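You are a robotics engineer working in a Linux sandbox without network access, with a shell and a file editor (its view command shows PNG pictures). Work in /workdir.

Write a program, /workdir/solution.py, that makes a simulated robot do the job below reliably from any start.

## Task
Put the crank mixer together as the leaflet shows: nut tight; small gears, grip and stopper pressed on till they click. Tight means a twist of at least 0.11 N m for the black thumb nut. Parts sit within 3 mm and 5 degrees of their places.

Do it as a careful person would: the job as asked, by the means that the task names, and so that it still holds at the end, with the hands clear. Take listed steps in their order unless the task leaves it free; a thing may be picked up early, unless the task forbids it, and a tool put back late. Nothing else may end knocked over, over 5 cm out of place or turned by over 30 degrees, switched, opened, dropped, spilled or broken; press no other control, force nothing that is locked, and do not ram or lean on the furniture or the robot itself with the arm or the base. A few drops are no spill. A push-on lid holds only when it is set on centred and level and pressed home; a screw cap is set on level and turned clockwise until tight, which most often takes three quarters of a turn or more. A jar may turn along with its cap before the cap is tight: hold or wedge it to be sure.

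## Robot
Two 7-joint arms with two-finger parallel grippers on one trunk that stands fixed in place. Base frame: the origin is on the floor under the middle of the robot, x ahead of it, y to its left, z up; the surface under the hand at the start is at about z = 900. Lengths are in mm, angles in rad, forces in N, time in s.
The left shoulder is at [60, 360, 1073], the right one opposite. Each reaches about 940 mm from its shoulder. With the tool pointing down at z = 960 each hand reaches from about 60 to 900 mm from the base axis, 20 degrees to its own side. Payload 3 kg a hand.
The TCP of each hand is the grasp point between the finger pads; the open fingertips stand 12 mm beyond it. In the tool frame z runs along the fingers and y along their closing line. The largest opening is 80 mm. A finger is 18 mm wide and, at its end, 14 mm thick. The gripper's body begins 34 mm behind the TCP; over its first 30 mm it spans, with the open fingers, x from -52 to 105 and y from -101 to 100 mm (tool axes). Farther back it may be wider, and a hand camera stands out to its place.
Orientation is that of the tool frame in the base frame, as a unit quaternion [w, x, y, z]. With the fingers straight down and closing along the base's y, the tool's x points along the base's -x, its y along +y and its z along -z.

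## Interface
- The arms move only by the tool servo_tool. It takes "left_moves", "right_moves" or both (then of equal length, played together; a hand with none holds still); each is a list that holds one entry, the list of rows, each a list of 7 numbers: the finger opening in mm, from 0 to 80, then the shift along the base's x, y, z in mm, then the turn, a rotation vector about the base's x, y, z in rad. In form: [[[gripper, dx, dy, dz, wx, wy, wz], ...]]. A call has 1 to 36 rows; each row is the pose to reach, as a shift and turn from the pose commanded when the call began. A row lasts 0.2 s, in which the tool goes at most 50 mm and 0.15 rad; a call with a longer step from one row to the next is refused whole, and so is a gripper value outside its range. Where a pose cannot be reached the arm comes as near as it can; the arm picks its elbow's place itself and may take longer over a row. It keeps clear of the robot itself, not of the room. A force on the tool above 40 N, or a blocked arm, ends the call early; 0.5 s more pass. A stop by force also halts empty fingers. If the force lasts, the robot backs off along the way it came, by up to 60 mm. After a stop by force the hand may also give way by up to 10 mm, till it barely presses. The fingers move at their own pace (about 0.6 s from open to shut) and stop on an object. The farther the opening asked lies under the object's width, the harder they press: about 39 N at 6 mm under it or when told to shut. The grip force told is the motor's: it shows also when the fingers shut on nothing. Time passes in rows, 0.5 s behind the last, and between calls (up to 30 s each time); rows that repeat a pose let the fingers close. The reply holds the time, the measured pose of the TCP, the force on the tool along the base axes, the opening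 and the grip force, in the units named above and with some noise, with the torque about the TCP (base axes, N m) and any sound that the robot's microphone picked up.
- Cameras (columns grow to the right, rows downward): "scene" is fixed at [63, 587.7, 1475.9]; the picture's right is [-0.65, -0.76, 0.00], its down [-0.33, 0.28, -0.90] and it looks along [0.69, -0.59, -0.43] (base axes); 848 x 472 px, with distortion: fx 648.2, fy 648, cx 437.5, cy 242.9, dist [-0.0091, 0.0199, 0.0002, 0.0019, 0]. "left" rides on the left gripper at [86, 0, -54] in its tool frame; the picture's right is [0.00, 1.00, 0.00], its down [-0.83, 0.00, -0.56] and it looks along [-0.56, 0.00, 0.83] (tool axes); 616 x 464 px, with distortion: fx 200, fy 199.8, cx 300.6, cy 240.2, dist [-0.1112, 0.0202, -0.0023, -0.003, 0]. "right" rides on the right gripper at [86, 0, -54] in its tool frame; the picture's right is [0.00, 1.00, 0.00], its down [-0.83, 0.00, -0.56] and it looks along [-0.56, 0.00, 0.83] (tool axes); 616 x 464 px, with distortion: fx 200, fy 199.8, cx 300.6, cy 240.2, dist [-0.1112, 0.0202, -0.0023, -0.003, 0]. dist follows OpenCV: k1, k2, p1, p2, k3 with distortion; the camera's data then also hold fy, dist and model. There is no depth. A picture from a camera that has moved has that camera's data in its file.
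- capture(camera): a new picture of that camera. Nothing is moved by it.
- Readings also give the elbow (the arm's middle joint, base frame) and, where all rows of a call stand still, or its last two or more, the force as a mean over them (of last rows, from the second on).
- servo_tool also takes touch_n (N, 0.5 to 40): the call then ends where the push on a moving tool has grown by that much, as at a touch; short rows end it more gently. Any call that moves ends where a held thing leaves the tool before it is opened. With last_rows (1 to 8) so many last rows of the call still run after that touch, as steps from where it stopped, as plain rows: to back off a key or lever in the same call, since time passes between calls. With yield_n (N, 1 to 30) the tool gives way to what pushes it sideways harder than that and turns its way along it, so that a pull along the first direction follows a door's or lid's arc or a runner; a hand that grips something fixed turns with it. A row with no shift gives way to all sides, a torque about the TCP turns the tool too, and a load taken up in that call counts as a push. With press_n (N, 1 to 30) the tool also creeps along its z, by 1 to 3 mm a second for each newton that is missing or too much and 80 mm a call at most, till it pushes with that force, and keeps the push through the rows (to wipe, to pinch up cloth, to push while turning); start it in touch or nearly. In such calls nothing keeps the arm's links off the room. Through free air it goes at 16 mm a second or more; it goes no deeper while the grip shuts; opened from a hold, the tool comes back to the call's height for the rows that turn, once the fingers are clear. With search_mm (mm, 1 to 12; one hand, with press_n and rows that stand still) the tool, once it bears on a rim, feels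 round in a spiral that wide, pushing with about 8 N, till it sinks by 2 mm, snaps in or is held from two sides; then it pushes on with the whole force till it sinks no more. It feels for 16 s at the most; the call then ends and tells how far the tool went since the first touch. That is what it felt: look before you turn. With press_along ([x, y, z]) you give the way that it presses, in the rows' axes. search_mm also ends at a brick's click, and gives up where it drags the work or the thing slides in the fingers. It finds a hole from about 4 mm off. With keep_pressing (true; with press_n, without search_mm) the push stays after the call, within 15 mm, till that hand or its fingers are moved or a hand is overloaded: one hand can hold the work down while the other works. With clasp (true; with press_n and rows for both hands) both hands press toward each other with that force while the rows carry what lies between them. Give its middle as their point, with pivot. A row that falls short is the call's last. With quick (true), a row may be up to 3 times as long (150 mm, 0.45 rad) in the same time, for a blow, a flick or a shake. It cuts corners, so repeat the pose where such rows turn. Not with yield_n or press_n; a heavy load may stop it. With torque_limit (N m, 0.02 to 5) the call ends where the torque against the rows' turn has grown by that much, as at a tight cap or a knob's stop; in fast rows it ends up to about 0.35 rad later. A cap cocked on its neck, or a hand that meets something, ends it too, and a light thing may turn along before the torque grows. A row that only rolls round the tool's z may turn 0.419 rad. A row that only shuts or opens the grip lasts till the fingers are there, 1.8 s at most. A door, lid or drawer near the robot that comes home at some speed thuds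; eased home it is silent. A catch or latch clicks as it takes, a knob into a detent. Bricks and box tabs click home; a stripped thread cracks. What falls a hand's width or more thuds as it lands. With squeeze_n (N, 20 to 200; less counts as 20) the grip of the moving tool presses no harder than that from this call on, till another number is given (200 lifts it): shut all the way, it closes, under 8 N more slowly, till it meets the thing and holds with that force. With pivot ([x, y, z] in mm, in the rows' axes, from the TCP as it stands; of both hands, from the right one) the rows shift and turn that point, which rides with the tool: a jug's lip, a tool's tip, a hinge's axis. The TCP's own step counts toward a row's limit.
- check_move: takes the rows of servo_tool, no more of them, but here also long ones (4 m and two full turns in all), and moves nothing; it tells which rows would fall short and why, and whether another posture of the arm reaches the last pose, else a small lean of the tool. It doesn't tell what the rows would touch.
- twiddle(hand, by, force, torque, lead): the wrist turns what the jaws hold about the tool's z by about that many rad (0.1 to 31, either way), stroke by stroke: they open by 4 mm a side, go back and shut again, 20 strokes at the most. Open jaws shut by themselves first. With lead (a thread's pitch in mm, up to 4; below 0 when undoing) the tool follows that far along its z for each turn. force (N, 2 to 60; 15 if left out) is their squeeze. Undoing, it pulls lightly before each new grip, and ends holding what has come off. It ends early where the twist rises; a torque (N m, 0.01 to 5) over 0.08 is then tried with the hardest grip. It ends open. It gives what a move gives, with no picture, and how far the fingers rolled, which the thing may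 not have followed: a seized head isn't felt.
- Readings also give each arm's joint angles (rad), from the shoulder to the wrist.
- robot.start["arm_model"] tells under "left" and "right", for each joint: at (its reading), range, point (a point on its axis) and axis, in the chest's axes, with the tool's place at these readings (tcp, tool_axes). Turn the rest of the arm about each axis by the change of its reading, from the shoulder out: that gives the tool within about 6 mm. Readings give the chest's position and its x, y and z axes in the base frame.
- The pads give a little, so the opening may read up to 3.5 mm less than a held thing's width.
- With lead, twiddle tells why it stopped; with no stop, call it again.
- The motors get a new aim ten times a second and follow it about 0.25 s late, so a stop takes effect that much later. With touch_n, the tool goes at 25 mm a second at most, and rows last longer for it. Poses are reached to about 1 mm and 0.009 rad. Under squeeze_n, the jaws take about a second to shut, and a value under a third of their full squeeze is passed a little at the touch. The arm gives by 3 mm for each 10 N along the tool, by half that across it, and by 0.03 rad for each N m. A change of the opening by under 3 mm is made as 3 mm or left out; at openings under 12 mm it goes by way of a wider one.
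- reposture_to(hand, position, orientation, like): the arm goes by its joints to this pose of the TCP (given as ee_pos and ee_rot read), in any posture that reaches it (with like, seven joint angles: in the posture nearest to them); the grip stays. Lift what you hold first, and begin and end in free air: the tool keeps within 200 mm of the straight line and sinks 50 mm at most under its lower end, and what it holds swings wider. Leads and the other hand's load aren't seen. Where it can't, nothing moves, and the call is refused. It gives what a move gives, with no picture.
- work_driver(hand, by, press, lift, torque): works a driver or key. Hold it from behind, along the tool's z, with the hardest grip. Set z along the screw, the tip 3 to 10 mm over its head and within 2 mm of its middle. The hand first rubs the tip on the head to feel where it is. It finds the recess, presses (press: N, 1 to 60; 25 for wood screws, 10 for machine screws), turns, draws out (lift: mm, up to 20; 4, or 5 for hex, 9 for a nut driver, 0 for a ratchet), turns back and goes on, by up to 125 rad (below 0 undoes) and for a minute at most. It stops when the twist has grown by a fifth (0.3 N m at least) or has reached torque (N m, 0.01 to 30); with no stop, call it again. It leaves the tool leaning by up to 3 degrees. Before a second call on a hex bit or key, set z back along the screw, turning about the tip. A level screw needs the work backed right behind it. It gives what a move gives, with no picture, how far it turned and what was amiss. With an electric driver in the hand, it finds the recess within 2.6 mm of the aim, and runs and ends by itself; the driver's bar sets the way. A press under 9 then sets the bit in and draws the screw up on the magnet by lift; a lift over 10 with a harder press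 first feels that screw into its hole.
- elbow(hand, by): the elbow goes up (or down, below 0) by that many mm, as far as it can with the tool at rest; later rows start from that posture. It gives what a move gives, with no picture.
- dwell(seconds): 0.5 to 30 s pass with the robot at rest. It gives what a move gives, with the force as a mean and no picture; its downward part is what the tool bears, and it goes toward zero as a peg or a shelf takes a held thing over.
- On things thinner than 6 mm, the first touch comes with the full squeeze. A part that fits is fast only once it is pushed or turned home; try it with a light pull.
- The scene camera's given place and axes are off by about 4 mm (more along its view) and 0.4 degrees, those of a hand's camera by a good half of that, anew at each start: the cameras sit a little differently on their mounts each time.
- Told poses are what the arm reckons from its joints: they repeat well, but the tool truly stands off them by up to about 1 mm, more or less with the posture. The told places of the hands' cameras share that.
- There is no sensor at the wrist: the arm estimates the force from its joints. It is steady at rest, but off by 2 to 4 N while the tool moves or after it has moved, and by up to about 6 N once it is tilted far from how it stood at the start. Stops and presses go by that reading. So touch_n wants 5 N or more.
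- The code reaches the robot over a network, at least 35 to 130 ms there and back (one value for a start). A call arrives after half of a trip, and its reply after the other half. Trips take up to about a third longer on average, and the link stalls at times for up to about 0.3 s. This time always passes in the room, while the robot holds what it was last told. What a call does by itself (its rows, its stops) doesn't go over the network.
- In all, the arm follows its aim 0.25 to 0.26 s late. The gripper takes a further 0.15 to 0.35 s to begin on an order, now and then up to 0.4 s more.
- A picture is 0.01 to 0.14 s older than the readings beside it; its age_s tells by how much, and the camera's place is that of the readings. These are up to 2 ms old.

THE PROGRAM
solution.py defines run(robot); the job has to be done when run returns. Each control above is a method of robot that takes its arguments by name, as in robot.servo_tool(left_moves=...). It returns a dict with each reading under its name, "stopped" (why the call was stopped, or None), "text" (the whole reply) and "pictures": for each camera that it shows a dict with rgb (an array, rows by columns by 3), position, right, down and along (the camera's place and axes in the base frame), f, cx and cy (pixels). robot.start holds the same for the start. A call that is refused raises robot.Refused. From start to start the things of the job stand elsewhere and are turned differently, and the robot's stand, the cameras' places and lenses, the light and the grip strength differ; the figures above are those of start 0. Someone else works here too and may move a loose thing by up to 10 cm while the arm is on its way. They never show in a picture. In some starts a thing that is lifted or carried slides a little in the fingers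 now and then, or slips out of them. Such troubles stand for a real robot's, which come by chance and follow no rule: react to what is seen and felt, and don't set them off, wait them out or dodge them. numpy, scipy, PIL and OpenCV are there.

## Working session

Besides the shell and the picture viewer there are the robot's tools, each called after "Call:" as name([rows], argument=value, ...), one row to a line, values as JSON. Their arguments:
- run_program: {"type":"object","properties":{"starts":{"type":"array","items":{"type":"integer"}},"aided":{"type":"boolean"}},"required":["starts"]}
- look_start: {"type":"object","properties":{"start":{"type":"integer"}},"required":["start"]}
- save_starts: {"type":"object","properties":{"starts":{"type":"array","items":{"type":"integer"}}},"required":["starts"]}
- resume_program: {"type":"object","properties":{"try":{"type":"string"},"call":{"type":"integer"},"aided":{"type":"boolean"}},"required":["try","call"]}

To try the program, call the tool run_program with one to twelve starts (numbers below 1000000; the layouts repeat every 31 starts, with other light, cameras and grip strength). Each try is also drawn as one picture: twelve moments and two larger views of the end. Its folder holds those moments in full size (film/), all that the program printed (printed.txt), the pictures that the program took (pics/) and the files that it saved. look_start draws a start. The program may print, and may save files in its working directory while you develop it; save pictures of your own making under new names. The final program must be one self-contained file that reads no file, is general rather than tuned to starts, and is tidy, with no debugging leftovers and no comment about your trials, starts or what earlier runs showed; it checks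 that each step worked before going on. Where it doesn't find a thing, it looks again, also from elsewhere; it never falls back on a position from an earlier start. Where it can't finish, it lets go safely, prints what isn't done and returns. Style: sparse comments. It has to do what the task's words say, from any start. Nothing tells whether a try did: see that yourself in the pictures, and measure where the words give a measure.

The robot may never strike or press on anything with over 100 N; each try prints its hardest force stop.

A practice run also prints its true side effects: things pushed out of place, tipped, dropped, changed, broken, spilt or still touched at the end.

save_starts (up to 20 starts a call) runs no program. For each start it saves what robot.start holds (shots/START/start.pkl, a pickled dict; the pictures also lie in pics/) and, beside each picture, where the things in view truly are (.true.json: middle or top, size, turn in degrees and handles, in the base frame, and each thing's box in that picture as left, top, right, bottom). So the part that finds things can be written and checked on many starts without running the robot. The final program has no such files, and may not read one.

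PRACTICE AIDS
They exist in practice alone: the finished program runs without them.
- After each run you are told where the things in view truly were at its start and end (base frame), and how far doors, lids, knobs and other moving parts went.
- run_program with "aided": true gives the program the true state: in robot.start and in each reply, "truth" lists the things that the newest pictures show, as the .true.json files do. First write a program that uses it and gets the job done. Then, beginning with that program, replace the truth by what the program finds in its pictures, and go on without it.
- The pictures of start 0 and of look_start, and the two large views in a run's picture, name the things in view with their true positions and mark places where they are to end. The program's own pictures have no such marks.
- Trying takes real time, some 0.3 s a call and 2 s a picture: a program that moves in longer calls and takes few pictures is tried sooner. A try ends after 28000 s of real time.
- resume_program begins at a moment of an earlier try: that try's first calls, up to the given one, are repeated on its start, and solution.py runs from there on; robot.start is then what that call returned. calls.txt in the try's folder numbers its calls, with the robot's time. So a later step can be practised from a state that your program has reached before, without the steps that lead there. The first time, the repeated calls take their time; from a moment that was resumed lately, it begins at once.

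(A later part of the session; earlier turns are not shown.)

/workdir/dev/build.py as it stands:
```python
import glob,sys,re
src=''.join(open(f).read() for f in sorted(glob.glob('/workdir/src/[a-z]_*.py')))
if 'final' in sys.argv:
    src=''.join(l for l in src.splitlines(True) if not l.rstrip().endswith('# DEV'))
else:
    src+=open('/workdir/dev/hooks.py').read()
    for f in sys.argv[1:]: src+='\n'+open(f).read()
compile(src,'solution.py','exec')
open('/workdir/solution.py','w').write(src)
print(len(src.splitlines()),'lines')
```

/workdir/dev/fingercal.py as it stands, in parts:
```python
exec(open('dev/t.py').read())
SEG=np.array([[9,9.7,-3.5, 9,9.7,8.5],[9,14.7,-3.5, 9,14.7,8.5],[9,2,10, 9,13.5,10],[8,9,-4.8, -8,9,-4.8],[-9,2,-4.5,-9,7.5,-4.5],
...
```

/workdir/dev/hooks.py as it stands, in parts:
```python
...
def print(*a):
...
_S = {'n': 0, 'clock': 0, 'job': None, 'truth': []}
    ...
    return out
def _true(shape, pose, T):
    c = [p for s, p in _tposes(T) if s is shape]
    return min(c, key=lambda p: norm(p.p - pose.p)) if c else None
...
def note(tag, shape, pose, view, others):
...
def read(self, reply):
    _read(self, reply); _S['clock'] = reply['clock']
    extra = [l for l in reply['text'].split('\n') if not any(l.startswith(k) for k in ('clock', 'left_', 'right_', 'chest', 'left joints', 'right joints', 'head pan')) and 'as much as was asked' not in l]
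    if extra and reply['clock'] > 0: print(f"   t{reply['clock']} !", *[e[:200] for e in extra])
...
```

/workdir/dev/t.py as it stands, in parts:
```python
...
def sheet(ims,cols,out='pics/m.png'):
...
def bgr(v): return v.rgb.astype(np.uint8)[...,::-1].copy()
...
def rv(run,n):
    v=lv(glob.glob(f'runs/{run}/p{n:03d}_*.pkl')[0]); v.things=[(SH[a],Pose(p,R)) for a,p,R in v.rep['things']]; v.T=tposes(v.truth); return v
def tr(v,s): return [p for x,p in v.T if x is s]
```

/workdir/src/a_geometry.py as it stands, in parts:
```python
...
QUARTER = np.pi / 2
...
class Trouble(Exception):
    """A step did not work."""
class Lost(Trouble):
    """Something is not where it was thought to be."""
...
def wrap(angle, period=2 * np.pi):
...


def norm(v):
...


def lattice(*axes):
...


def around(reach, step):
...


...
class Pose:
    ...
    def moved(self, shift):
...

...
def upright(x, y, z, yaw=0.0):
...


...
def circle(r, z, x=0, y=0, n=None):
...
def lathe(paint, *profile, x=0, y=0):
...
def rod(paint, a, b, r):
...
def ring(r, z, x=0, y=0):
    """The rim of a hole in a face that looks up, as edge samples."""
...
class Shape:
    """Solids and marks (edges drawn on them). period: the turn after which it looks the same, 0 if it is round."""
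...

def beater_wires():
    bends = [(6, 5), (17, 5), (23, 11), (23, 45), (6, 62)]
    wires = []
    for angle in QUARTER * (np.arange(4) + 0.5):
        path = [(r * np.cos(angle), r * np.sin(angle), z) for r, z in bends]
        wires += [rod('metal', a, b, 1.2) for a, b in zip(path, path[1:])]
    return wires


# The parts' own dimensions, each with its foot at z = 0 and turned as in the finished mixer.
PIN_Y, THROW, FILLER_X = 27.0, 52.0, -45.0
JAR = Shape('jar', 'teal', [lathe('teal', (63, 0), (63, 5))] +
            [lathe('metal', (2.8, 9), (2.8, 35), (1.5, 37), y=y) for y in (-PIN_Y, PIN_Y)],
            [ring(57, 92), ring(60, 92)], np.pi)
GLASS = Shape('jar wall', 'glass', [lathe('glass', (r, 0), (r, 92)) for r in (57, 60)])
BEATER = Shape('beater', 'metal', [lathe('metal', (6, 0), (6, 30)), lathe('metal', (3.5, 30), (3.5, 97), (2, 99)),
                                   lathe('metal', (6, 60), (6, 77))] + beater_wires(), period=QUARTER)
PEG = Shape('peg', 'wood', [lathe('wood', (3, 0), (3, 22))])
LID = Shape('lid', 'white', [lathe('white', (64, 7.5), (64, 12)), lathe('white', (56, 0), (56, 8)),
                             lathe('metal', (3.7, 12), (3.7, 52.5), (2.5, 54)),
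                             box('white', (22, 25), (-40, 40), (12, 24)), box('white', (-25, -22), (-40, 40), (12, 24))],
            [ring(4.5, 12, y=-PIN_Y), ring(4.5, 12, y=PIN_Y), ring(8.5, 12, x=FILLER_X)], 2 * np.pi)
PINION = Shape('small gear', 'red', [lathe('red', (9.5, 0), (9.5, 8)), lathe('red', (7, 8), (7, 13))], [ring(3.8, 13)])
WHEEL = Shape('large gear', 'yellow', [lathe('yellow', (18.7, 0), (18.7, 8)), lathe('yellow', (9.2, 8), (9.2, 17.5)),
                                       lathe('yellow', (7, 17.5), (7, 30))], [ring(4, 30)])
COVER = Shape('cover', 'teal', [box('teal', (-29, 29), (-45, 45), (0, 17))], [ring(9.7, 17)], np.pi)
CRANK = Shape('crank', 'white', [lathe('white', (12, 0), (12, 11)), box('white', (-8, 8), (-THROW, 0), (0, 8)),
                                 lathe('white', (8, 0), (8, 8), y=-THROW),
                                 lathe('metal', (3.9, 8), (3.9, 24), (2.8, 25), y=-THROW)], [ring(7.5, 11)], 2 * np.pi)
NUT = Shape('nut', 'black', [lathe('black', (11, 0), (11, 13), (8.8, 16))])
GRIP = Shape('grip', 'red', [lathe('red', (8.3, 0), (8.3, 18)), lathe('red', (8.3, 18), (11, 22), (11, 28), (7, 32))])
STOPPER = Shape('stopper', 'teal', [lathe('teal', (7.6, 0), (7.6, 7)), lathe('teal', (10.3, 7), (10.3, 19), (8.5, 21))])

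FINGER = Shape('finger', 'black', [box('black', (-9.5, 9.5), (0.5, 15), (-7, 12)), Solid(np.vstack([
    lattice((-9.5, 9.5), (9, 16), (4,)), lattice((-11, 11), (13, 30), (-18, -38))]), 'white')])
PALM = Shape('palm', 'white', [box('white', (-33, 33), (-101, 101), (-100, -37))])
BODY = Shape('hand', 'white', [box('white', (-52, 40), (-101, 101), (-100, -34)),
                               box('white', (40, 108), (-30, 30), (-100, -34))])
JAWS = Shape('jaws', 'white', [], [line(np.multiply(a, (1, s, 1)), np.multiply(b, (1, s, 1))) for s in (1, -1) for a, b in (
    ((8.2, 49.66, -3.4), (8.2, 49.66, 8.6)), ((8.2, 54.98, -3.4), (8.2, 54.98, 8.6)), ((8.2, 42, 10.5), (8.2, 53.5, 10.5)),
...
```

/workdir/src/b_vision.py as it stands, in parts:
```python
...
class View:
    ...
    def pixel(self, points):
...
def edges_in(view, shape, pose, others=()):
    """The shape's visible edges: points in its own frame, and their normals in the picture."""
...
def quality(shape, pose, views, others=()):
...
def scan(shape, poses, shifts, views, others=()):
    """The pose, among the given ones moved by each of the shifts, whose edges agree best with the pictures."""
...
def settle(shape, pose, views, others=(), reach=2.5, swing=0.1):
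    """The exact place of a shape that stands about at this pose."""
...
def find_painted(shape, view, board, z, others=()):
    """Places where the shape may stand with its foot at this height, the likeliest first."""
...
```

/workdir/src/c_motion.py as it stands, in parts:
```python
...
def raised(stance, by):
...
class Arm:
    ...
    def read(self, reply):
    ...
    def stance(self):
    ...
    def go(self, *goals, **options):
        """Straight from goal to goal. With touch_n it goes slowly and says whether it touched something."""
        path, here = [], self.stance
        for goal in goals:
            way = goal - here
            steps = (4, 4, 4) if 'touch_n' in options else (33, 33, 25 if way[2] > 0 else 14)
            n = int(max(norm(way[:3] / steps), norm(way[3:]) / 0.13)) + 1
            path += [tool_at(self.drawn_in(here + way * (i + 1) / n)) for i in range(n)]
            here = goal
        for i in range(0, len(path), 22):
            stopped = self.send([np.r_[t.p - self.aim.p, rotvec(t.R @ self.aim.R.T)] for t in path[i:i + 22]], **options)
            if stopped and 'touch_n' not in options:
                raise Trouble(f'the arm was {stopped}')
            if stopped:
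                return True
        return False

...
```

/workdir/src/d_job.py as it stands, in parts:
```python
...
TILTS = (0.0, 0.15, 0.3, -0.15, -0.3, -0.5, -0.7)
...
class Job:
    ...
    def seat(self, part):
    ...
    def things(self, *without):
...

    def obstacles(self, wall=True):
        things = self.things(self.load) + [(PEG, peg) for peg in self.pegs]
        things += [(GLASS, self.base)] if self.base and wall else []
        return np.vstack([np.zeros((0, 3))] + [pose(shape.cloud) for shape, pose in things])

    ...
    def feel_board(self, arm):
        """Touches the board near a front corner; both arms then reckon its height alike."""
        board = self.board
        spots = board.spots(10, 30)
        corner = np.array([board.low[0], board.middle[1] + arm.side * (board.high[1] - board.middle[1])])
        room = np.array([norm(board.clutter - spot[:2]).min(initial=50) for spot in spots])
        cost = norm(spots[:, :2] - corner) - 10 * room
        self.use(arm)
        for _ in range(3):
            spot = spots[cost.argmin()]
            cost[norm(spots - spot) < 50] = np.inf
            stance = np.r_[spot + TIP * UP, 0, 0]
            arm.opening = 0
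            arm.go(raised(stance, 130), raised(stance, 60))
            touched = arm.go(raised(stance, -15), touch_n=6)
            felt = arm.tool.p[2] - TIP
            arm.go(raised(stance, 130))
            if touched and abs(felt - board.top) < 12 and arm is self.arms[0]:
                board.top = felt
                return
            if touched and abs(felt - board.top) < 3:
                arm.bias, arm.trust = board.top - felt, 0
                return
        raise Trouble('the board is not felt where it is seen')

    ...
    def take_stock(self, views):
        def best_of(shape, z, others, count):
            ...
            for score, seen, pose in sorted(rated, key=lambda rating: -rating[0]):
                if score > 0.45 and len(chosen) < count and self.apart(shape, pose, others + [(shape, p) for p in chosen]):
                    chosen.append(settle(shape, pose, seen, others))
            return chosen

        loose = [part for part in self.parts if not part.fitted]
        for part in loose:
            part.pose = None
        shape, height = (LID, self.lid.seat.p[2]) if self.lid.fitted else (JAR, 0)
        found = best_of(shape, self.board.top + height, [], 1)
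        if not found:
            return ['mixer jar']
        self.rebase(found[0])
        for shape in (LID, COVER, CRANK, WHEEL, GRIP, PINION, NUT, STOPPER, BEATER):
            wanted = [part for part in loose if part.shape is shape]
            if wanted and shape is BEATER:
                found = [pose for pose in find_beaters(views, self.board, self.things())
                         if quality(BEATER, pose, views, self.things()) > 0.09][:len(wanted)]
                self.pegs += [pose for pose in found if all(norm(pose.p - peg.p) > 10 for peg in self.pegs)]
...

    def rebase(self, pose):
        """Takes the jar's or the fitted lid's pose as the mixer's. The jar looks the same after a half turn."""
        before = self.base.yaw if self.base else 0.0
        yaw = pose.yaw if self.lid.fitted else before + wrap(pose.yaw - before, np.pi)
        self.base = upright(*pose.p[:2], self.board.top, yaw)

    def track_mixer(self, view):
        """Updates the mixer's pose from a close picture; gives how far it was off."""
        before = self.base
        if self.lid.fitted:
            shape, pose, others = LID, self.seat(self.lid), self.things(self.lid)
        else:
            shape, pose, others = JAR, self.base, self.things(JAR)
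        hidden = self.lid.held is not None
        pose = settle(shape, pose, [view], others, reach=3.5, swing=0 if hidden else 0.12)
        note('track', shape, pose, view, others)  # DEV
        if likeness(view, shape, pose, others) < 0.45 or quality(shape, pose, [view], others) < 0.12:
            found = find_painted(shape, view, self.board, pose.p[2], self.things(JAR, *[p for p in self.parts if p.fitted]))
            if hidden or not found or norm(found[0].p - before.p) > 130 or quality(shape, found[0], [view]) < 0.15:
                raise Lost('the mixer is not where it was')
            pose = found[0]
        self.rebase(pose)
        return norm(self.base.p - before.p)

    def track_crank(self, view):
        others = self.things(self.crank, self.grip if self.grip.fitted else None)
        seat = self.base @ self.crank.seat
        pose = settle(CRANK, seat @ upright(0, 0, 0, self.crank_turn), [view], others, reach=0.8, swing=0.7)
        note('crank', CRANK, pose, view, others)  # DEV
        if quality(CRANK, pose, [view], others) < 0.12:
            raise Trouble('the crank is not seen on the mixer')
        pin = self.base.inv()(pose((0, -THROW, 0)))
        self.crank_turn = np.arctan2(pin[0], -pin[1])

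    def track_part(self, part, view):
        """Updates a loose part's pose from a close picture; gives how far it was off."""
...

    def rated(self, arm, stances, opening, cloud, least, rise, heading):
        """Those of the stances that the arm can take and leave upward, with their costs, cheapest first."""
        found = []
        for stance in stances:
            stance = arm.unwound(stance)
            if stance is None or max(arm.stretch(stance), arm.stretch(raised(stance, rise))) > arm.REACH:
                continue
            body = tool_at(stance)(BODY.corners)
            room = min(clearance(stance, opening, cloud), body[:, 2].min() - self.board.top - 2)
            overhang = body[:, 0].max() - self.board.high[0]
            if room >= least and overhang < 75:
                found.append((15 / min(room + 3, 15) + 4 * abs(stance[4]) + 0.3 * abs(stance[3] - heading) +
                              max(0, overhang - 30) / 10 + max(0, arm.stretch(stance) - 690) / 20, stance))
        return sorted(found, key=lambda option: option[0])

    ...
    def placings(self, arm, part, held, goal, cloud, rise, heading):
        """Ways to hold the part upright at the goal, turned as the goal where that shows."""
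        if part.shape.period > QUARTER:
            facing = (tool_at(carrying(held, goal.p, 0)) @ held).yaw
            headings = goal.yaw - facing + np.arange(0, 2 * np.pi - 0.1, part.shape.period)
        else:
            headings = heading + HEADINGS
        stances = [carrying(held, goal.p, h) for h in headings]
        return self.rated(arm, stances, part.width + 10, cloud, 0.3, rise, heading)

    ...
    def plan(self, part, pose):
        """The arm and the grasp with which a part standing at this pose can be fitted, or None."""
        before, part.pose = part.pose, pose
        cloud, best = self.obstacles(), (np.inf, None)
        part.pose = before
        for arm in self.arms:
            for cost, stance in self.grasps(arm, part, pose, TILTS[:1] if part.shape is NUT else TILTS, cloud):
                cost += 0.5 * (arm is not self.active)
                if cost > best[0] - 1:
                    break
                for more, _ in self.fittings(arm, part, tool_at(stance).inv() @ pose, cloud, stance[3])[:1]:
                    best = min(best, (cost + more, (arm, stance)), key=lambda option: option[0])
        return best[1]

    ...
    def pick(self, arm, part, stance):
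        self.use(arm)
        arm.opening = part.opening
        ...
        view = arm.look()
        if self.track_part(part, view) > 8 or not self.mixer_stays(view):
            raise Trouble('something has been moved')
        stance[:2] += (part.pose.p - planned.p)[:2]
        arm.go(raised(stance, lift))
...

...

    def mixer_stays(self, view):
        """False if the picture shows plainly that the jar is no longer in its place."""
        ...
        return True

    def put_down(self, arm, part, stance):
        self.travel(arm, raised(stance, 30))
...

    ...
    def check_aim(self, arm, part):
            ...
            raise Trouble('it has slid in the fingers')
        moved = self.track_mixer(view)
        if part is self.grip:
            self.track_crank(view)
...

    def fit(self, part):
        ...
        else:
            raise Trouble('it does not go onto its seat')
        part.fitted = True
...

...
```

```bash
cd /workdir && sed -i "s/\[ring(57, 92), ring(60, 92)\], np.pi)/[ring(58.3, 92), ring(62, 91)], np.pi)/; s/for r in (57, 60)\])/for r in (58.5, 62)])/" src/a_geometry.py && cat > /tmp/a.py <<'E'
exec(open('dev/t.py').read())
ims=[]
for run,ns in (('015_start2',(7,8,9,13,14,15,19,28,37,38)),('015_start8',range(4,30))):
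  for n in ns:
    v=rv(run,n); T=tr(v,JAR)
    if not T or norm(v.tool.p[:2]-T[0].p[:2])>80: continue
    T=T[0]; oth=[(s,p) for s,p in v.T if s is not JAR]
    out=[]
    for d in ((0,0),(2,1),(-2,-2)):
        p=settle(JAR,T.moved((*d,0)),[v],oth,reach=3.5,swing=0.12); e=p.p-T.p; h=v.tool.R[:,1]
        out.append(f'{np.array([e[0]*h[1]-e[1]*h[0],e[0]*h[0]+e[1]*h[1]]).round(1)} {np.degrees(wrap(p.yaw-T.yaw,np.pi)):.1f}')
    print(run,n,v.rep['load'] and v.rep['load'][0],v.tool.p.round(),f'q{quality(JAR,p,[v],oth):.2f}',*out)
    if run.endswith('2') and n in (8,14,19,38): 
        im=bgr(v)[::-1,::-1].copy(); pts,_=edges_in(v,JAR,T,oth)
        for q in v.pixel(T(pts)): cv2.circle(im,(int(615-q[0]),int(463-q[1])),1,(0,0,255),-1)
        ims.append(im)
sheet(ims,2)
E
python3 /tmp/a.py
```

```text
015_start2 7 beater [ 661.   12. 1150.] q0.49 [-0.2  0.1] -0.2 [-0.2  0.1] -0.2 [-0.2  0.1] -0.2
015_start2 8 beater [ 661.   14. 1086.] q0.50 [-0.2  0.2] -0.0 [-0.2  0.2] -0.0 [-0.2  0.2] -0.0
015_start2 9 None [ 660.   14. 1103.] q0.45 [0.  0.1] -0.1 [0.  0.1] 0.0 [0.  0.1] 0.0
015_start2 13 beater [ 661.   69. 1160.] q0.40 [-0.9  0.7] 0.6 [-0.8  0.6] 0.5 [-0.9  0.7] 0.6
015_start2 14 beater [ 661.   68. 1085.] q0.39 [-0.5 -0.1] 0.8 [-0.6 -0.1] 0.8 [-0.6 -0.1] 1.0
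015_start2 15 None [ 660.   69. 1105.] q0.40 [-0.4  0.2] 3.9 [-0.4  0.2] -0.3 [-0.4  0.2] -0.3
015_start2 19 lid [ 660.   43. 1121.] q0.51 [-0.4  0.4] 2.1 [-0.4  0.4] 2.1 [-0.4  0.3] 7.5
015_start2 28 lid [ 660.   40. 1122.] q0.53 [ 0.2 -0.1] -7.2 [ 0.1 -0.1] -7.2 [ 0.1 -0.1] -1.8
015_start2 37 lid [ 661.   41. 1121.] q0.54 [0.3 0.1] 3.5 [0.3 0.1] -3.5 [0.2 0.1] 2.0
015_start2 38 lid [ 660.   41. 1121.] q0.56 [0.3 0.2] 7.3 [0.3 0.2] 3.7 [0.3 0.2] 7.3
015_start8 4 None [ 724.   96. 1092.] q0.47 [-0.6  0.2] -0.5 [-0.6  0.2] -0.5 [-0.6  0.2] -0.5
015_start8 5 None [ 696.   94. 1091.] q0.43 [ 0.  -0.5] -0.3 [ 0.  -0.5] -0.3 [ 0.  -0.5] -0.3
015_start8 9 beater [ 682.   10. 1151.] q0.47 [-0.5  0.5] -0.3 [-0.5  0.5] -0.3 [-0.5  0.5] -0.3
015_start8 10 beater [ 683.   12. 1085.] q0.50 [0.3 0.3] -0.0 [0.3 0.3] -0.0 [0.3 0.3] -0.0
015_start8 11 None [ 683.   11. 1103.] q0.45 [0.2 0.4] 0.3 [0.2 0.4] 0.3 [0.2 0.3] 0.3
015_start8 15 beater [ 684.   66. 1161.] q0.40 [-1.1  0.5] 0.9 [-1.1  0.5] 1.1 [-1.1  0.5] 1.1
015_start8 16 beater [ 684.   66. 1086.] q0.40 [0.1 0.6] 0.6 [0.1 0.6] 0.8 [0.1 0.6] 0.6
015_start8 17 None [ 684.   65. 1104.] q0.38 [0.  0.8] -3.8 [0.  0.8] 1.6 [0.  0.7] -3.8
015_start8 21 lid [ 684.   39. 1121.] q0.54 [-0.6  0.3] 5.3 [-0.6  0.3] 5.3 [-0.6  0.3] 5.3
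```

View /workdir/pics/m.png

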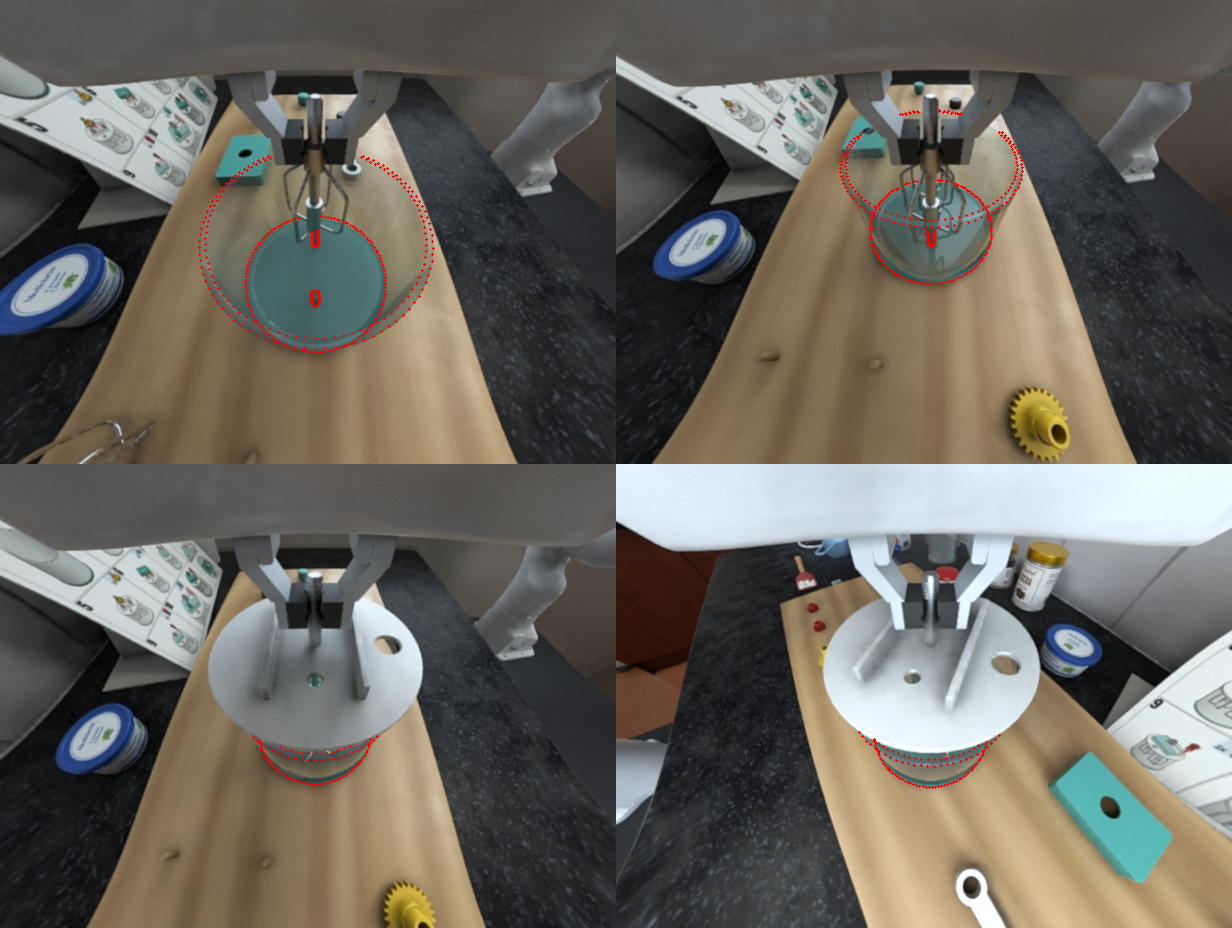

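```bash
cd /workdir && python3 - <<'E'
import re
def sub(f,a,b,n=1):
    s=open(f).read(); assert s.count(a)>=1,(f,a); open(f,'w').write(s.replace(a,b) if n==0 else s.replace(a,b,n))
g='src/a_geometry.py'
s=open(g).read()
i=s.index("def beater_wires"); j=s.index("PEG = ")
s=s[:i]+'''# The parts' own dimensions, each with its foot at z = 0 and turned as in the finished mixer.
PIN_Y, THROW, FILLER_X = 27.0, 52.0, -45.0


def beater_core(y=0, foot=0):
    profiles = [(6, 0), (6, 30)], [(3.5, 30), (3.5, 97), (2, 99)], [(6, 60), (6, 77)]
    return [lathe('metal', *np.add(profile, (0, foot)), y=y) for profile in profiles]


def beater_wires():
    bends = [(6, 5), (17, 5), (23, 11), (23, 45), (6, 62)]
    wires = []
    for angle in QUARTER * (np.arange(4) + 0.5):
        path = [(r * np.cos(angle), r * np.sin(angle), z) for r, z in bends]
        wires += [rod('metal', a, b, 1.2) for a, b in zip(path, path[1:])]
    return wires


def jar_with(beaters):
    solids = [lathe('teal', (63, 0), (63, 5))]
    for i, y in enumerate((-PIN_Y, PIN_Y)):
        solids += beater_core(y, 9) if i < beaters else [lathe('metal', (2.8, 9), (2.8, 35), (1.5, 37), y=y)]
    return Shape('jar', 'teal', solids, [ring(58.3, 92), ring(62, 91)], 2 * np.pi if beaters == 1 else np.pi)


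JARS = [jar_with(beaters) for beaters in range(3)]
JAR = JARS[0]
GLASS = Shape('jar wall', 'glass', [lathe('glass', (r, 0), (r, 92)) for r in (58.5, 62)])
BEATER = Shape('beater', 'metal', beater_core() + beater_wires(), period=QUARTER)
'''+s[j:]
open(g,'w').write(s)
E
cat > /tmp/a.py <<'E'
exec(open('dev/t.py').read())
import os
for run in ('015_start2','015_start8'):
  for n in range(4,40):
    if not glob.glob(f'runs/{run}/p{n:03d}_*'): continue
    v=rv(run,n); T=tr(v,JAR)
    if not T: continue
    T=T[0]; inj=[(s,p) for s,p in v.T if s is BEATER and norm(p.p-T.p)<35]
    S=JARS[len(inj)]; oth=[(s,p) for s,p in v.T if s is not JAR and not any(p is q for _,q in inj)]
    out=[]
    for d in ((0,0,0),(2,1,.06),(6,0,0),(0,9,0),(-15,0,0),(30,30,0)):
        p=settle(S,upright(*(T.p+(d[0],d[1],0)),T.yaw+d[2]),[v],oth,reach=3.5,swing=0.12); e=p.p-T.p; h=v.tool.R[:,1]
        out.append(f'{np.array([e[0]*h[1]-e[1]*h[0],e[0]*h[0]+e[1]*h[1]]).round(1)} {np.degrees(wrap(p.yaw-T.yaw,np.pi)):.1f} q{quality(S,p,[v],oth):.2f}' if abs(d[0])+d[1]<4 else f'| {norm(e):.0f} q{quality(S,p,[v],oth):.2f}')
    print(run[-1],n,len(inj),v.rep['load'] and v.rep['load'][0],f'd{norm(v.tool.p[:2]-T.p[:2]):.0f} n{len(edges_in(v,S,T,oth)[0])}',*out)
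E
python3 /tmp/a.py
```

```text
2 4 0 None d131 n436 [-0.3  0.4] 0.0 q0.47 [-0.3  0.4] 0.0 q0.47 | 0 q0.47 | 1 q0.47 | 5 q0.23 | 43 q0.04
2 5 0 None d131 n438 [-0.5  0.2] -0.3 q0.46 [-0.5  0.2] -0.3 q0.46 | 0 q0.46 | 1 q0.46 | 6 q0.24 | 44 q0.05
2 6 0 beater d131 n312 [-0.3  0.3] -0.0 q0.48 [-0.3  0.3] -0.0 q0.48 | 0 q0.48 | 0 q0.48 | 6 q0.25 | 43 q0.08
2 7 0 beater d28 n423 [-0.2  0.1] -0.2 q0.49 [-0.2  0.1] -0.2 q0.49 | 0 q0.49 | 0 q0.49 | 0 q0.49 | 39 q0.05
2 8 0 beater d26 n385 [-0.2  0.2] -0.0 q0.50 [-0.2  0.2] -0.0 q0.50 | 0 q0.50 | 0 q0.50 | 6 q0.23 | 39 q0.09
2 9 1 None d26 n548 [0.1 0.1] 0.3 q0.39 [0.1 0.1] 0.3 q0.39 | 0 q0.39 | 0 q0.39 | 9 q0.15 | 45 q0.07
2 10 1 None d177 n370 [-0.1  0.1] -0.0 q0.42 [-0.1  0.1] -0.0 q0.42 | 2 q0.36 | 2 q0.39 | 11 q0.25 | 40 q0.05
2 11 1 None d178 n335 [-0.1  0.2] 0.1 q0.42 [-0.1  0.2] 0.1 q0.42 | 2 q0.37 | 1 q0.41 | 13 q0.24 | 40 q0.05
2 12 1 beater d177 n155 [-0.2 -0.9] -0.3 q0.52 [-0.2 -0.9] -0.3 q0.52 | 1 q0.52 | 1 q0.52 | 10 q0.37 | 41 q0.10
2 13 1 beater d29 n395 [-0.8  0.9] 1.9 q0.36 [-0.7  0.9] 1.8 q0.36 | 1 q0.36 | 1 q0.36 | 1 q0.35 | 39 q0.05
2 14 1 beater d28 n336 [-0.5 -0. ] 1.6 q0.37 [-0.5 -0. ] 1.4 q0.37 | 1 q0.37 | 1 q0.38 | 2 q0.27 | 41 q0.05
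2 15 2 None d29 n553 [-0.3  0.2] 0.0 q0.31 [-0.3  0.2] 0.0 q0.31 | 0 q0.31 | 0 q0.31 | 11 q0.14 | 46 q0.08
2 16 2 None d284 n218 [-1.5 -0. ] 0.3 q0.26 [-1.6 -0. ] 0.3 q0.26 | 1 q0.26 | 2 q0.25 | 14 q0.23 | 35 q0.04
2 17 2 None d284 n110 [-1.3 -0.5] -1.5 q0.37 [-0.9  0.1] 0.6 q0.36 | 1 q0.36 | 2 q0.38 | 5 q0.35 | 47 q0.07
2 18 2 lid d285 n0 [ 3.5 -3.5] -7.3 q0.00 [ 2.5 -1.5] -3.8 q0.00 | 4 q0.00 | 7 q0.00 | 19 q0.00 | 42 q-0.05
2 19 2 lid d3 n98 [-0.4  0.3] 8.2 q0.51 [-0.4  0.3] 9.5 q0.49 | 1 q0.51 | 1 q0.51 | 8 q0.41 | 36 q0.08
2 20 2 lid d284 n26 [-3.  -0.8] -7.3 q0.54 [-3.5 -0.9] 10.7 q0.55 | 2 q0.54 | 4 q0.55 | 5 q0.49 | 51 q0.02
2 21 2 None d281 n648 [0.3 0.1] 0.5 q0.29 [0.3 0.2] 0.5 q0.29 | 0 q0.29 | 0 q0.29 | 8 q0.19 | 39 q0.07
2 22 2 None d93 n661 [-0.2  0.6] -0.4 q0.27 [-0.2  0.6] -0.4 q0.27 | 1 q0.27 | 1 q0.27 | 1 q0.27 | 38 q0.04
2 23 2 None d281 n682 [ 0.7 -0.9] -0.7 q0.31 [ 0.8 -0.8] -0.7 q0.31 | 1 q0.31 | 1 q0.31 | 2 q0.23 | 42 q0.08
2 24 2 None d93 n660 [ 0.5 -0.3] 1.0 q0.32 [ 0.5 -0.2] 1.0 q0.32 | 1 q0.32 | 1 q0.32 | 9 q0.06 | 36 q0.05
2 25 2 None d284 n35 [ 0.5 -3.3] 5.5 q0.62 [ 0.5 -3.2] 5.3 q0.62 | 3 q0.61 | 1 q0.58 | 5 q0.42 | 43 q0.09
2 26 2 None d284 n34 [ 0.6 -3.3] -5.4 q0.60 [ 0.6 -3.2] -3.9 q0.61 | 3 q0.60 | 1 q0.58 | 5 q0.40 | 43 q0.09
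2 27 2 lid d284 n0 [-3.5 -3.5] -7.3 q0.00 [-1.5 -2.5] -3.8 q0.00 | 4 q0.00 | 7 q0.00 | 19 q0.00 | 43 q0.03
2 28 2 lid d0 n108 [ 0.1 -0. ] 3.7 q0.53 [ 0.1 -0.1] 7.0 q0.53 | 5 q0.49 | 7 q0.50 | 4 q0.39 | 37 q0.00
2 29 2 lid d283 n0 [-4.9  0.8] -7.3 q0.00 [-2.9 -0.2] -3.8 q0.00 | 4 q0.00 | 7 q0.00 | 19 q0.00 | 37 q0.00
2 30 2 None d281 n653 [-0.1 -0.1] 0.3 q0.29 [-0.1 -0.1] 0.2 q0.29 | 0 q0.29 | 0 q0.29 | 9 q0.19 | 43 q0.04
2 31 2 None d94 n661 [0.  0.7] -0.7 q0.27 [0.  0.7] -0.7 q0.27 | 1 q0.28 | 1 q0.27 | 1 q0.28 | 34 q0.05
2 32 2 None d280 n681 [1.1 0.2] -0.6 q0.31 [1.1 0.1] -0.6 q0.31 | 1 q0.31 | 1 q0.31 | 2 q0.22 | 43 q0.10
2 33 2 None d93 n660 [ 0.4 -0.4] 1.9 q0.31 [ 0.4 -0.4] 1.9 q0.31 | 1 q0.31 | 1 q0.32 | 15 q0.07 | 36 q0.04
2 34 2 None d283 n103 [-0.7 -0.7] -0.4 q0.48 [-0.6 -0.8] -0.4 q0.48 | 1 q0.49 | 1 q0.48 | 5 q0.42 | 44 q0.08
2 35 2 None d283 n100 [-0.7 -1.1] -2.3 q0.48 [-0.6 -1.1] -2.0 q0.48 | 2 q0.49 | 1 q0.48 | 7 q0.48 | 45 q0.09
2 36 2 lid d283 n36 [-0.1 -1.6] 2.1 q0.53 [-0.1 -1.6] 10.5 q0.53 | 2 q0.53 | 1 q0.52 | 5 q0.38 | 41 q0.11
2 37 2 lid d1 n111 [0.3 0.1] 3.5 q0.54 [0.3 0.1] 5.1 q0.54 | 6 q0.43 | 7 q0.46 | 5 q0.35 | 37 q0.00
2 38 2 lid d1 n104 [0.3 0.2] 7.3 q0.56 [0.3 0.2] 3.5 q0.56 | 5 q0.44 | 7 q0.50 | 4 q0.45 | 37 q0.00
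2 39 2 lid d284 n0 [-4.8  1.2] -7.3 q0.00 [-2.9 -0. ] -3.8 q0.00 | 4 q0.00 | 7 q0.00 | 19 q0.00 | 37 q0.00
8 4 0 None d58 n417 [-0.6  0.2] -0.5 q0.47 [-0.6  0.2] -0.5 q0.47 | 1 q0.47 | 1 q0.47 | 4 q0.33 | 40 q0.04
8 5 0 None d58 n416 [ 0.  -0.5] -0.3 q0.43 [ 0.  -0.5] -0.3 q0.43 | 1 q0.43 | 0 q0.43 | 4 q0.30 | 43 q0.03
8 6 0 None d142 n387 [-0.  -1.5] -0.1 q0.44 [-0.  -1.5] -0.1 q0.44 | 2 q0.44 | 1 q0.44 | 6 q0.21 | 47 q0.04
8 7 0 None d144 n383 [ 0.1 -0.2] -0.1 q0.45 [ 0.1 -0.2] -0.1 q0.45 | 0 q0.45 | 0 q0.45 | 13 q0.10 | 48 q0.04
8 8 0 beater d145 n323 [ 0.1 -0.1] -0.1 q0.47 [ 0.1 -0.2] -0.1 q0.47 | 3 q0.37 | 0 q0.48 | 11 q0.21 | 45 q0.06
8 9 0 beater d27 n422 [-0.5  0.5] -0.3 q0.47 [-0.5  0.5] -0.3 q0.47 | 1 q0.47 | 1 q0.47 | 4 q0.33 | 40 q0.06
8 10 0 beater d25 n376 [0.3 0.3] -0.0 q0.50 [0.3 0.3] -0.0 q0.50 | 0 q0.50 | 0 q0.50 | 7 q0.14 | 41 q0.07
8 11 1 None d26 n541 [0.2 0.3] 0.1 q0.39 [0.2 0.3] 0.1 q0.39 | 0 q0.39 | 0 q0.39 | 9 q0.14 | 41 q0.05
8 12 1 None d196 n157 [ 0.2 -0.6] 1.0 q0.47 [ 0.2 -0.6] 1.0 q0.47 | 1 q0.47 | 2 q0.46 | 13 q0.42 | 42 q0.05
8 13 1 None d197 n152 [-0.  -0.2] 0.9 q0.47 [ 0.  -0.3] 1.0 q0.47 | 0 q0.48 | 1 q0.46 | 13 q0.41 | 41 q0.06
8 14 1 beater d198 n45 [ 0.3 -3.1] -3.5 q0.55 [ 0.3 -3. ] 11.1 q0.56 | 3 q0.57 | 1 q0.56 | 8 q0.35 | 44 q0.06
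8 15 1 beater d29 n418 [-1.1  0.3] 0.3 q0.36 [-1.   0.3] 0.3 q0.36 | 1 q0.36 | 1 q0.36 | 1 q0.35 | 37 q0.06
8 16 1 beater d29 n342 [0.1 0.7] 1.1 q0.36 [0.1 0.5] -0.0 q0.37 | 1 q0.36 | 0 q0.37 | 17 q0.10 | 41 q0.10
8 17 2 None d28 n532 [-0.   0.6] -0.5 q0.33 [-0.   0.6] -0.5 q0.33 | 1 q0.33 | 1 q0.33 | 10 q0.13 | 42 q0.08
8 18 2 None d292 n90 [-2.6 -0.9] 4.9 q0.36 [-2.5 -1.3] 6.2 q0.36 | 2 q0.36 | 4 q0.36 | 3 q0.36 | 36 q0.11
8 19 2 None d295 n32 [-3.5 -1.9] -5.4 q0.59 [-3.6 -1.8] 7.1 q0.59 | 3 q0.58 | 5 q0.60 | 5 q0.58 | 53 q0.15
8 20 2 lid d294 n0 [ 3.5 -3.5] -7.3 q0.00 [ 2.5 -1.5] -3.8 q0.00 | 4 q0.00 | 7 q0.00 | 19 q0.00 | 37 q0.00
8 21 2 lid d2 n92 [-0.6  0.3] 5.3 q0.54 [-0.6  0.3] 5.1 q0.54 | 1 q0.54 | 1 q0.54 | 9 q0.42 | 36 q0.10
8 22 2 lid d292 n21 [-3.1 -0.7] 0.0 q0.57 [-3.7 -1. ] -2.0 q0.57 | 1 q0.54 | 4 q0.58 | 7 q0.49 | 46 q0.07
8 23 2 None d283 n604 [-0.3 -0.7] -0.2 q0.31 [-0.3 -0.7] -0.2 q0.31 | 1 q0.31 | 1 q0.31 | 8 q0.18 | 37 q0.12
8 24 2 None d93 n652 [-0.4 -0.7] -0.4 q0.31 [-0.4 -0.7] -0.4 q0.31 | 1 q0.31 | 1 q0.31 | 12 q0.12 | 46 q0.05
8 25 2 None d277 n650 [ 0.4 -0.1] -0.9 q0.33 [ 0.4 -0.1] -0.9 q0.33 | 0 q0.33 | 0 q0.33 | 8 q0.12 | 41 q0.07
8 26 2 None d86 n650 [-0.4  0.5] 0.1 q0.33 [-0.4  0.5] 0.1 q0.33 | 1 q0.33 | 1 q0.33 | 1 q0.33 | 35 q0.05
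8 27 2 None d290 n20 [-0.1 -5. ] -1.7 q0.52 [-0.3 -4.7] 9.0 q0.50 | 4 q0.49 | 5 q0.36 | 19 q0.00 | 40 q0.07
8 28 2 None d291 n17 [-0.3 -4.7] -7.2 q0.43 [-0.3 -4.6] -2.0 q0.42 | 3 q0.46 | 4 q0.44 | 19 q0.00 | 40 q0.04
8 29 2 lid d291 n0 [-3.5 -3.5] -7.3 q0.00 [-1.5 -2.5] -3.8 q0.00 | 4 q0.00 | 7 q0.00 | 19 q0.00 | 44 q-0.04
8 30 2 lid d1 n97 [0.3 0.1] 5.4 q0.55 [0.3 0.2] -4.0 q0.55 | 6 q0.54 | 1 q0.55 | 9 q0.22 | 44 q0.45
8 31 2 lid d291 n0 [-4.  -2.9] -7.3 q0.00 [-1.9 -2.2] -3.8 q0.00 | 4 q0.00 | 7 q0.00 | 19 q0.00 | 41 q0.00
8 32 2 None d283 n599 [-0.4 -0.4] -0.2 q0.30 [-0.4 -0.4] -0.2 q0.30 | 1 q0.30 | 1 q0.30 | 8 q0.18 | 38 q0.12
8 33 2 None d93 n651 [-0.5 -0.6] -0.8 q0.31 [-0.5 -0.7] -0.9 q0.31 | 1 q0.31 | 1 q0.31 | 3 q0.24 | 39 q0.06
8 34 2 None d277 n650 [ 0.2 -0.4] -1.0 q0.33 [ 0.2 -0.4] -1.0 q0.33 | 0 q0.33 | 0 q0.33 | 9 q0.12 | 45 q0.07
8 35 2 None d87 n651 [-0.3  0.1] 0.4 q0.32 [-0.3  0.1] 0.5 q0.32 | 0 q0.32 | 0 q0.32 | 0 q0.31 | 37 q0.04
8 36 2 None d292 n15 [-0.1 -4.5] -7.4 q0.40 [ 1.7 -2.8] 8.9 q0.46 | 3 q0.47 | 4 q0.43 | 19 q0.00 | 41 q0.04
8 37 2 None d292 n16 [-1.1 -3.9] -5.4 q0.42 [-1.  -3.9] 10.6 q0.39 | 3 q0.43 | 4 q0.42 | 19 q0.00 | 41 q0.02
8 38 2 lid d292 n0 [-3.5 -3.5] -7.3 q0.00 [-1.5 -2.5] -3.8 q0.00 | 4 q0.00 | 7 q0.00 | 19 q0.00 | 37 q0.00
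8 39 2 lid d1 n101 [-0.1 -0.3] 3.6 q0.55 [-0.1 -0.3] 3.4 q0.55 | 6 q0.51 | 6 q0.52 | 7 q0.26 | 37 q0.00
```

```bash
cd /workdir && cat > dev/ed.py <<'E'
def sub(f,a,b):
    f='/workdir/src/'+f; s=open(f).read(); assert s.count(a)==1,(f,a,s.count(a)); open(f,'w').write(s.replace(a,b))
def rep(f,start,end,new):
    f='/workdir/src/'+f; s=open(f).read(); assert s.count(start)==1,(start,s.count(start)); i=s.index(start); j=s.index(end,i+len(start)); open(f,'w').write(s[:i]+new+s[j:])
A,B,C,D='a_geometry.py','b_vision.py','c_motion.py','d_job.py'
E
python3 - <<'E'
exec(open('dev/ed.py').read())
sub(D,'''    def obstacles(self''','''    def mixer(self):
        """The shape by which the mixer is best seen, its pose, and the things that may hide it."""
        if self.lid.fitted:
            return LID, self.seat(self.lid), self.things(self.lid)
        beaters = [part for part in self.parts if part.fitted]
        return JARS[len(beaters)], self.base, self.things(JAR, *beaters)

    def obstacles(self''')
sub(D,'''        shape, height = (LID, self.lid.seat.p[2]) if self.lid.fitted else (JAR, 0)
        found = best_of(shape, self.board.top + height, [], 1)
''','''        found = best_of(self.mixer()[0], self.board.top + self.lid.fitted * self.lid.seat.p[2], [], 1)
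''')
rep(D,"    def rebase(","    def track_crank",'''    def rebase(self, pose):
        """Takes the jar's or the fitted lid's pose as the mixer's."""
        before = self.base.yaw if self.base else 0.0
        self.base = upright(*pose.p[:2], self.board.top, before + wrap(pose.yaw - before, self.mixer()[0].period))

    def track_mixer(self, view):
        """Updates the mixer's pose from a close picture; gives how far it was off."""
        before, (shape, pose, others) = self.base, self.mixer()
        near = scan(shape, [pose], lattice(around(24, 1.2), around(24, 1.2), [0]), [view], others)
        pose = settle(shape, near, [view], others, swing=0.15)
        note('track', shape, pose, view, others)  # DEV
        if quality(shape, pose, [view], others) < 0.22:
            others = self.things(JAR, *[part for part in self.parts if part.fitted])
            found = find_painted(shape, view, self.board, pose.p[2], others)
            pose = max([pose, *found], key=lambda pose: quality(shape, pose, [view], others))
            note('track again', shape, pose, view, others)  # DEV
            if quality(shape, pose, [view], others) < 0.17 or norm((pose.p - before.p)[:2]) > 130:
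                raise Lost('the mixer is not where it was')
        self.rebase(pose)
        return norm(self.base.p - before.p)

    def check_jar(self, view, reach):
        """For pictures that show only a part of the jar: makes sure that this is still in its place."""
        others = self.things(JAR)
        if len(edges_in(view, JAR, self.base, others)[0]) > 60:
            pose = scan(JAR, [self.base], lattice(around(reach, 0.7), around(reach, 0.7), [0]), [view], others)
            note('check', JAR, pose, view, others)  # DEV
            if quality(JAR, pose, [view], others) < 0.14:
                raise Lost('the mixer is not where it was')

''')
rep(D,"    def mixer_stays","    def put_down","")
sub(D,'''        if self.track_part(part, view) > 8 or not self.mixer_stays(view):
            raise Trouble('something has been moved')
''','''        self.check_jar(view, 3)
        if self.track_part(part, view) > 8:
            raise Trouble('it has been moved')
''')
sub(D,'''        moved = self.track_mixer(view)
        if part is self.grip:''','''        if part is self.lid:
            self.check_jar(view, 1.4)
            return 0
        moved = self.track_mixer(view)
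        if part is self.grip:''')
sub(D,"def rated(self, arm, stances, opening, cloud, least, rise, heading):","def rated(self, arm, stances, opening, cloud, least, rise, heading, reluctance=0.1):")
sub(D,"0.3 * abs(stance[3] - heading)","reluctance * abs(stance[3] - heading)")
sub(D,"if part.shape.period > QUARTER:","if part.shape.period:")
sub(D,"cloud, 0.3, rise, heading)","cloud, 0.3, rise, heading, 0.5)")
sub(D,"TILTS[:1] if part.shape is NUT else TILTS","TILTS[:1] if part.shape in (NUT, PINION) else TILTS")
sub(D,"raise Trouble('it does not go onto its seat')","raise Lost('it does not go onto its seat')")
sub(D,"arm.go(raised(stance, 130), raised(stance, 60))","arm.go(raised(stance, 130), raised(stance, 35))")
sub(C,"steps = (4, 4, 4) if","steps = (4, 4, 2.8) if")
E
cat >> dev/hooks.py <<'E'
_recover = Job.recover
def recover(self, trouble):
    _S['troubles'] = _S.get('troubles', 0) + 1
    if _S['troubles'] > _S.get('most', 3): raise Trouble('dev: too many troubles')
    _recover(self, trouble)
Job.recover = recover
E
sed -i "s/and 'as much as was asked' not in l\]/and 'as much as was asked' not in l and 'stops so far' not in l]/; s/^def _true(shape, pose, T):/def _true(shape, pose, T):\n    if shape in JARS: shape = JAR/" dev/hooks.py && python3 dev/build.py
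```

```text
1451 lines
```

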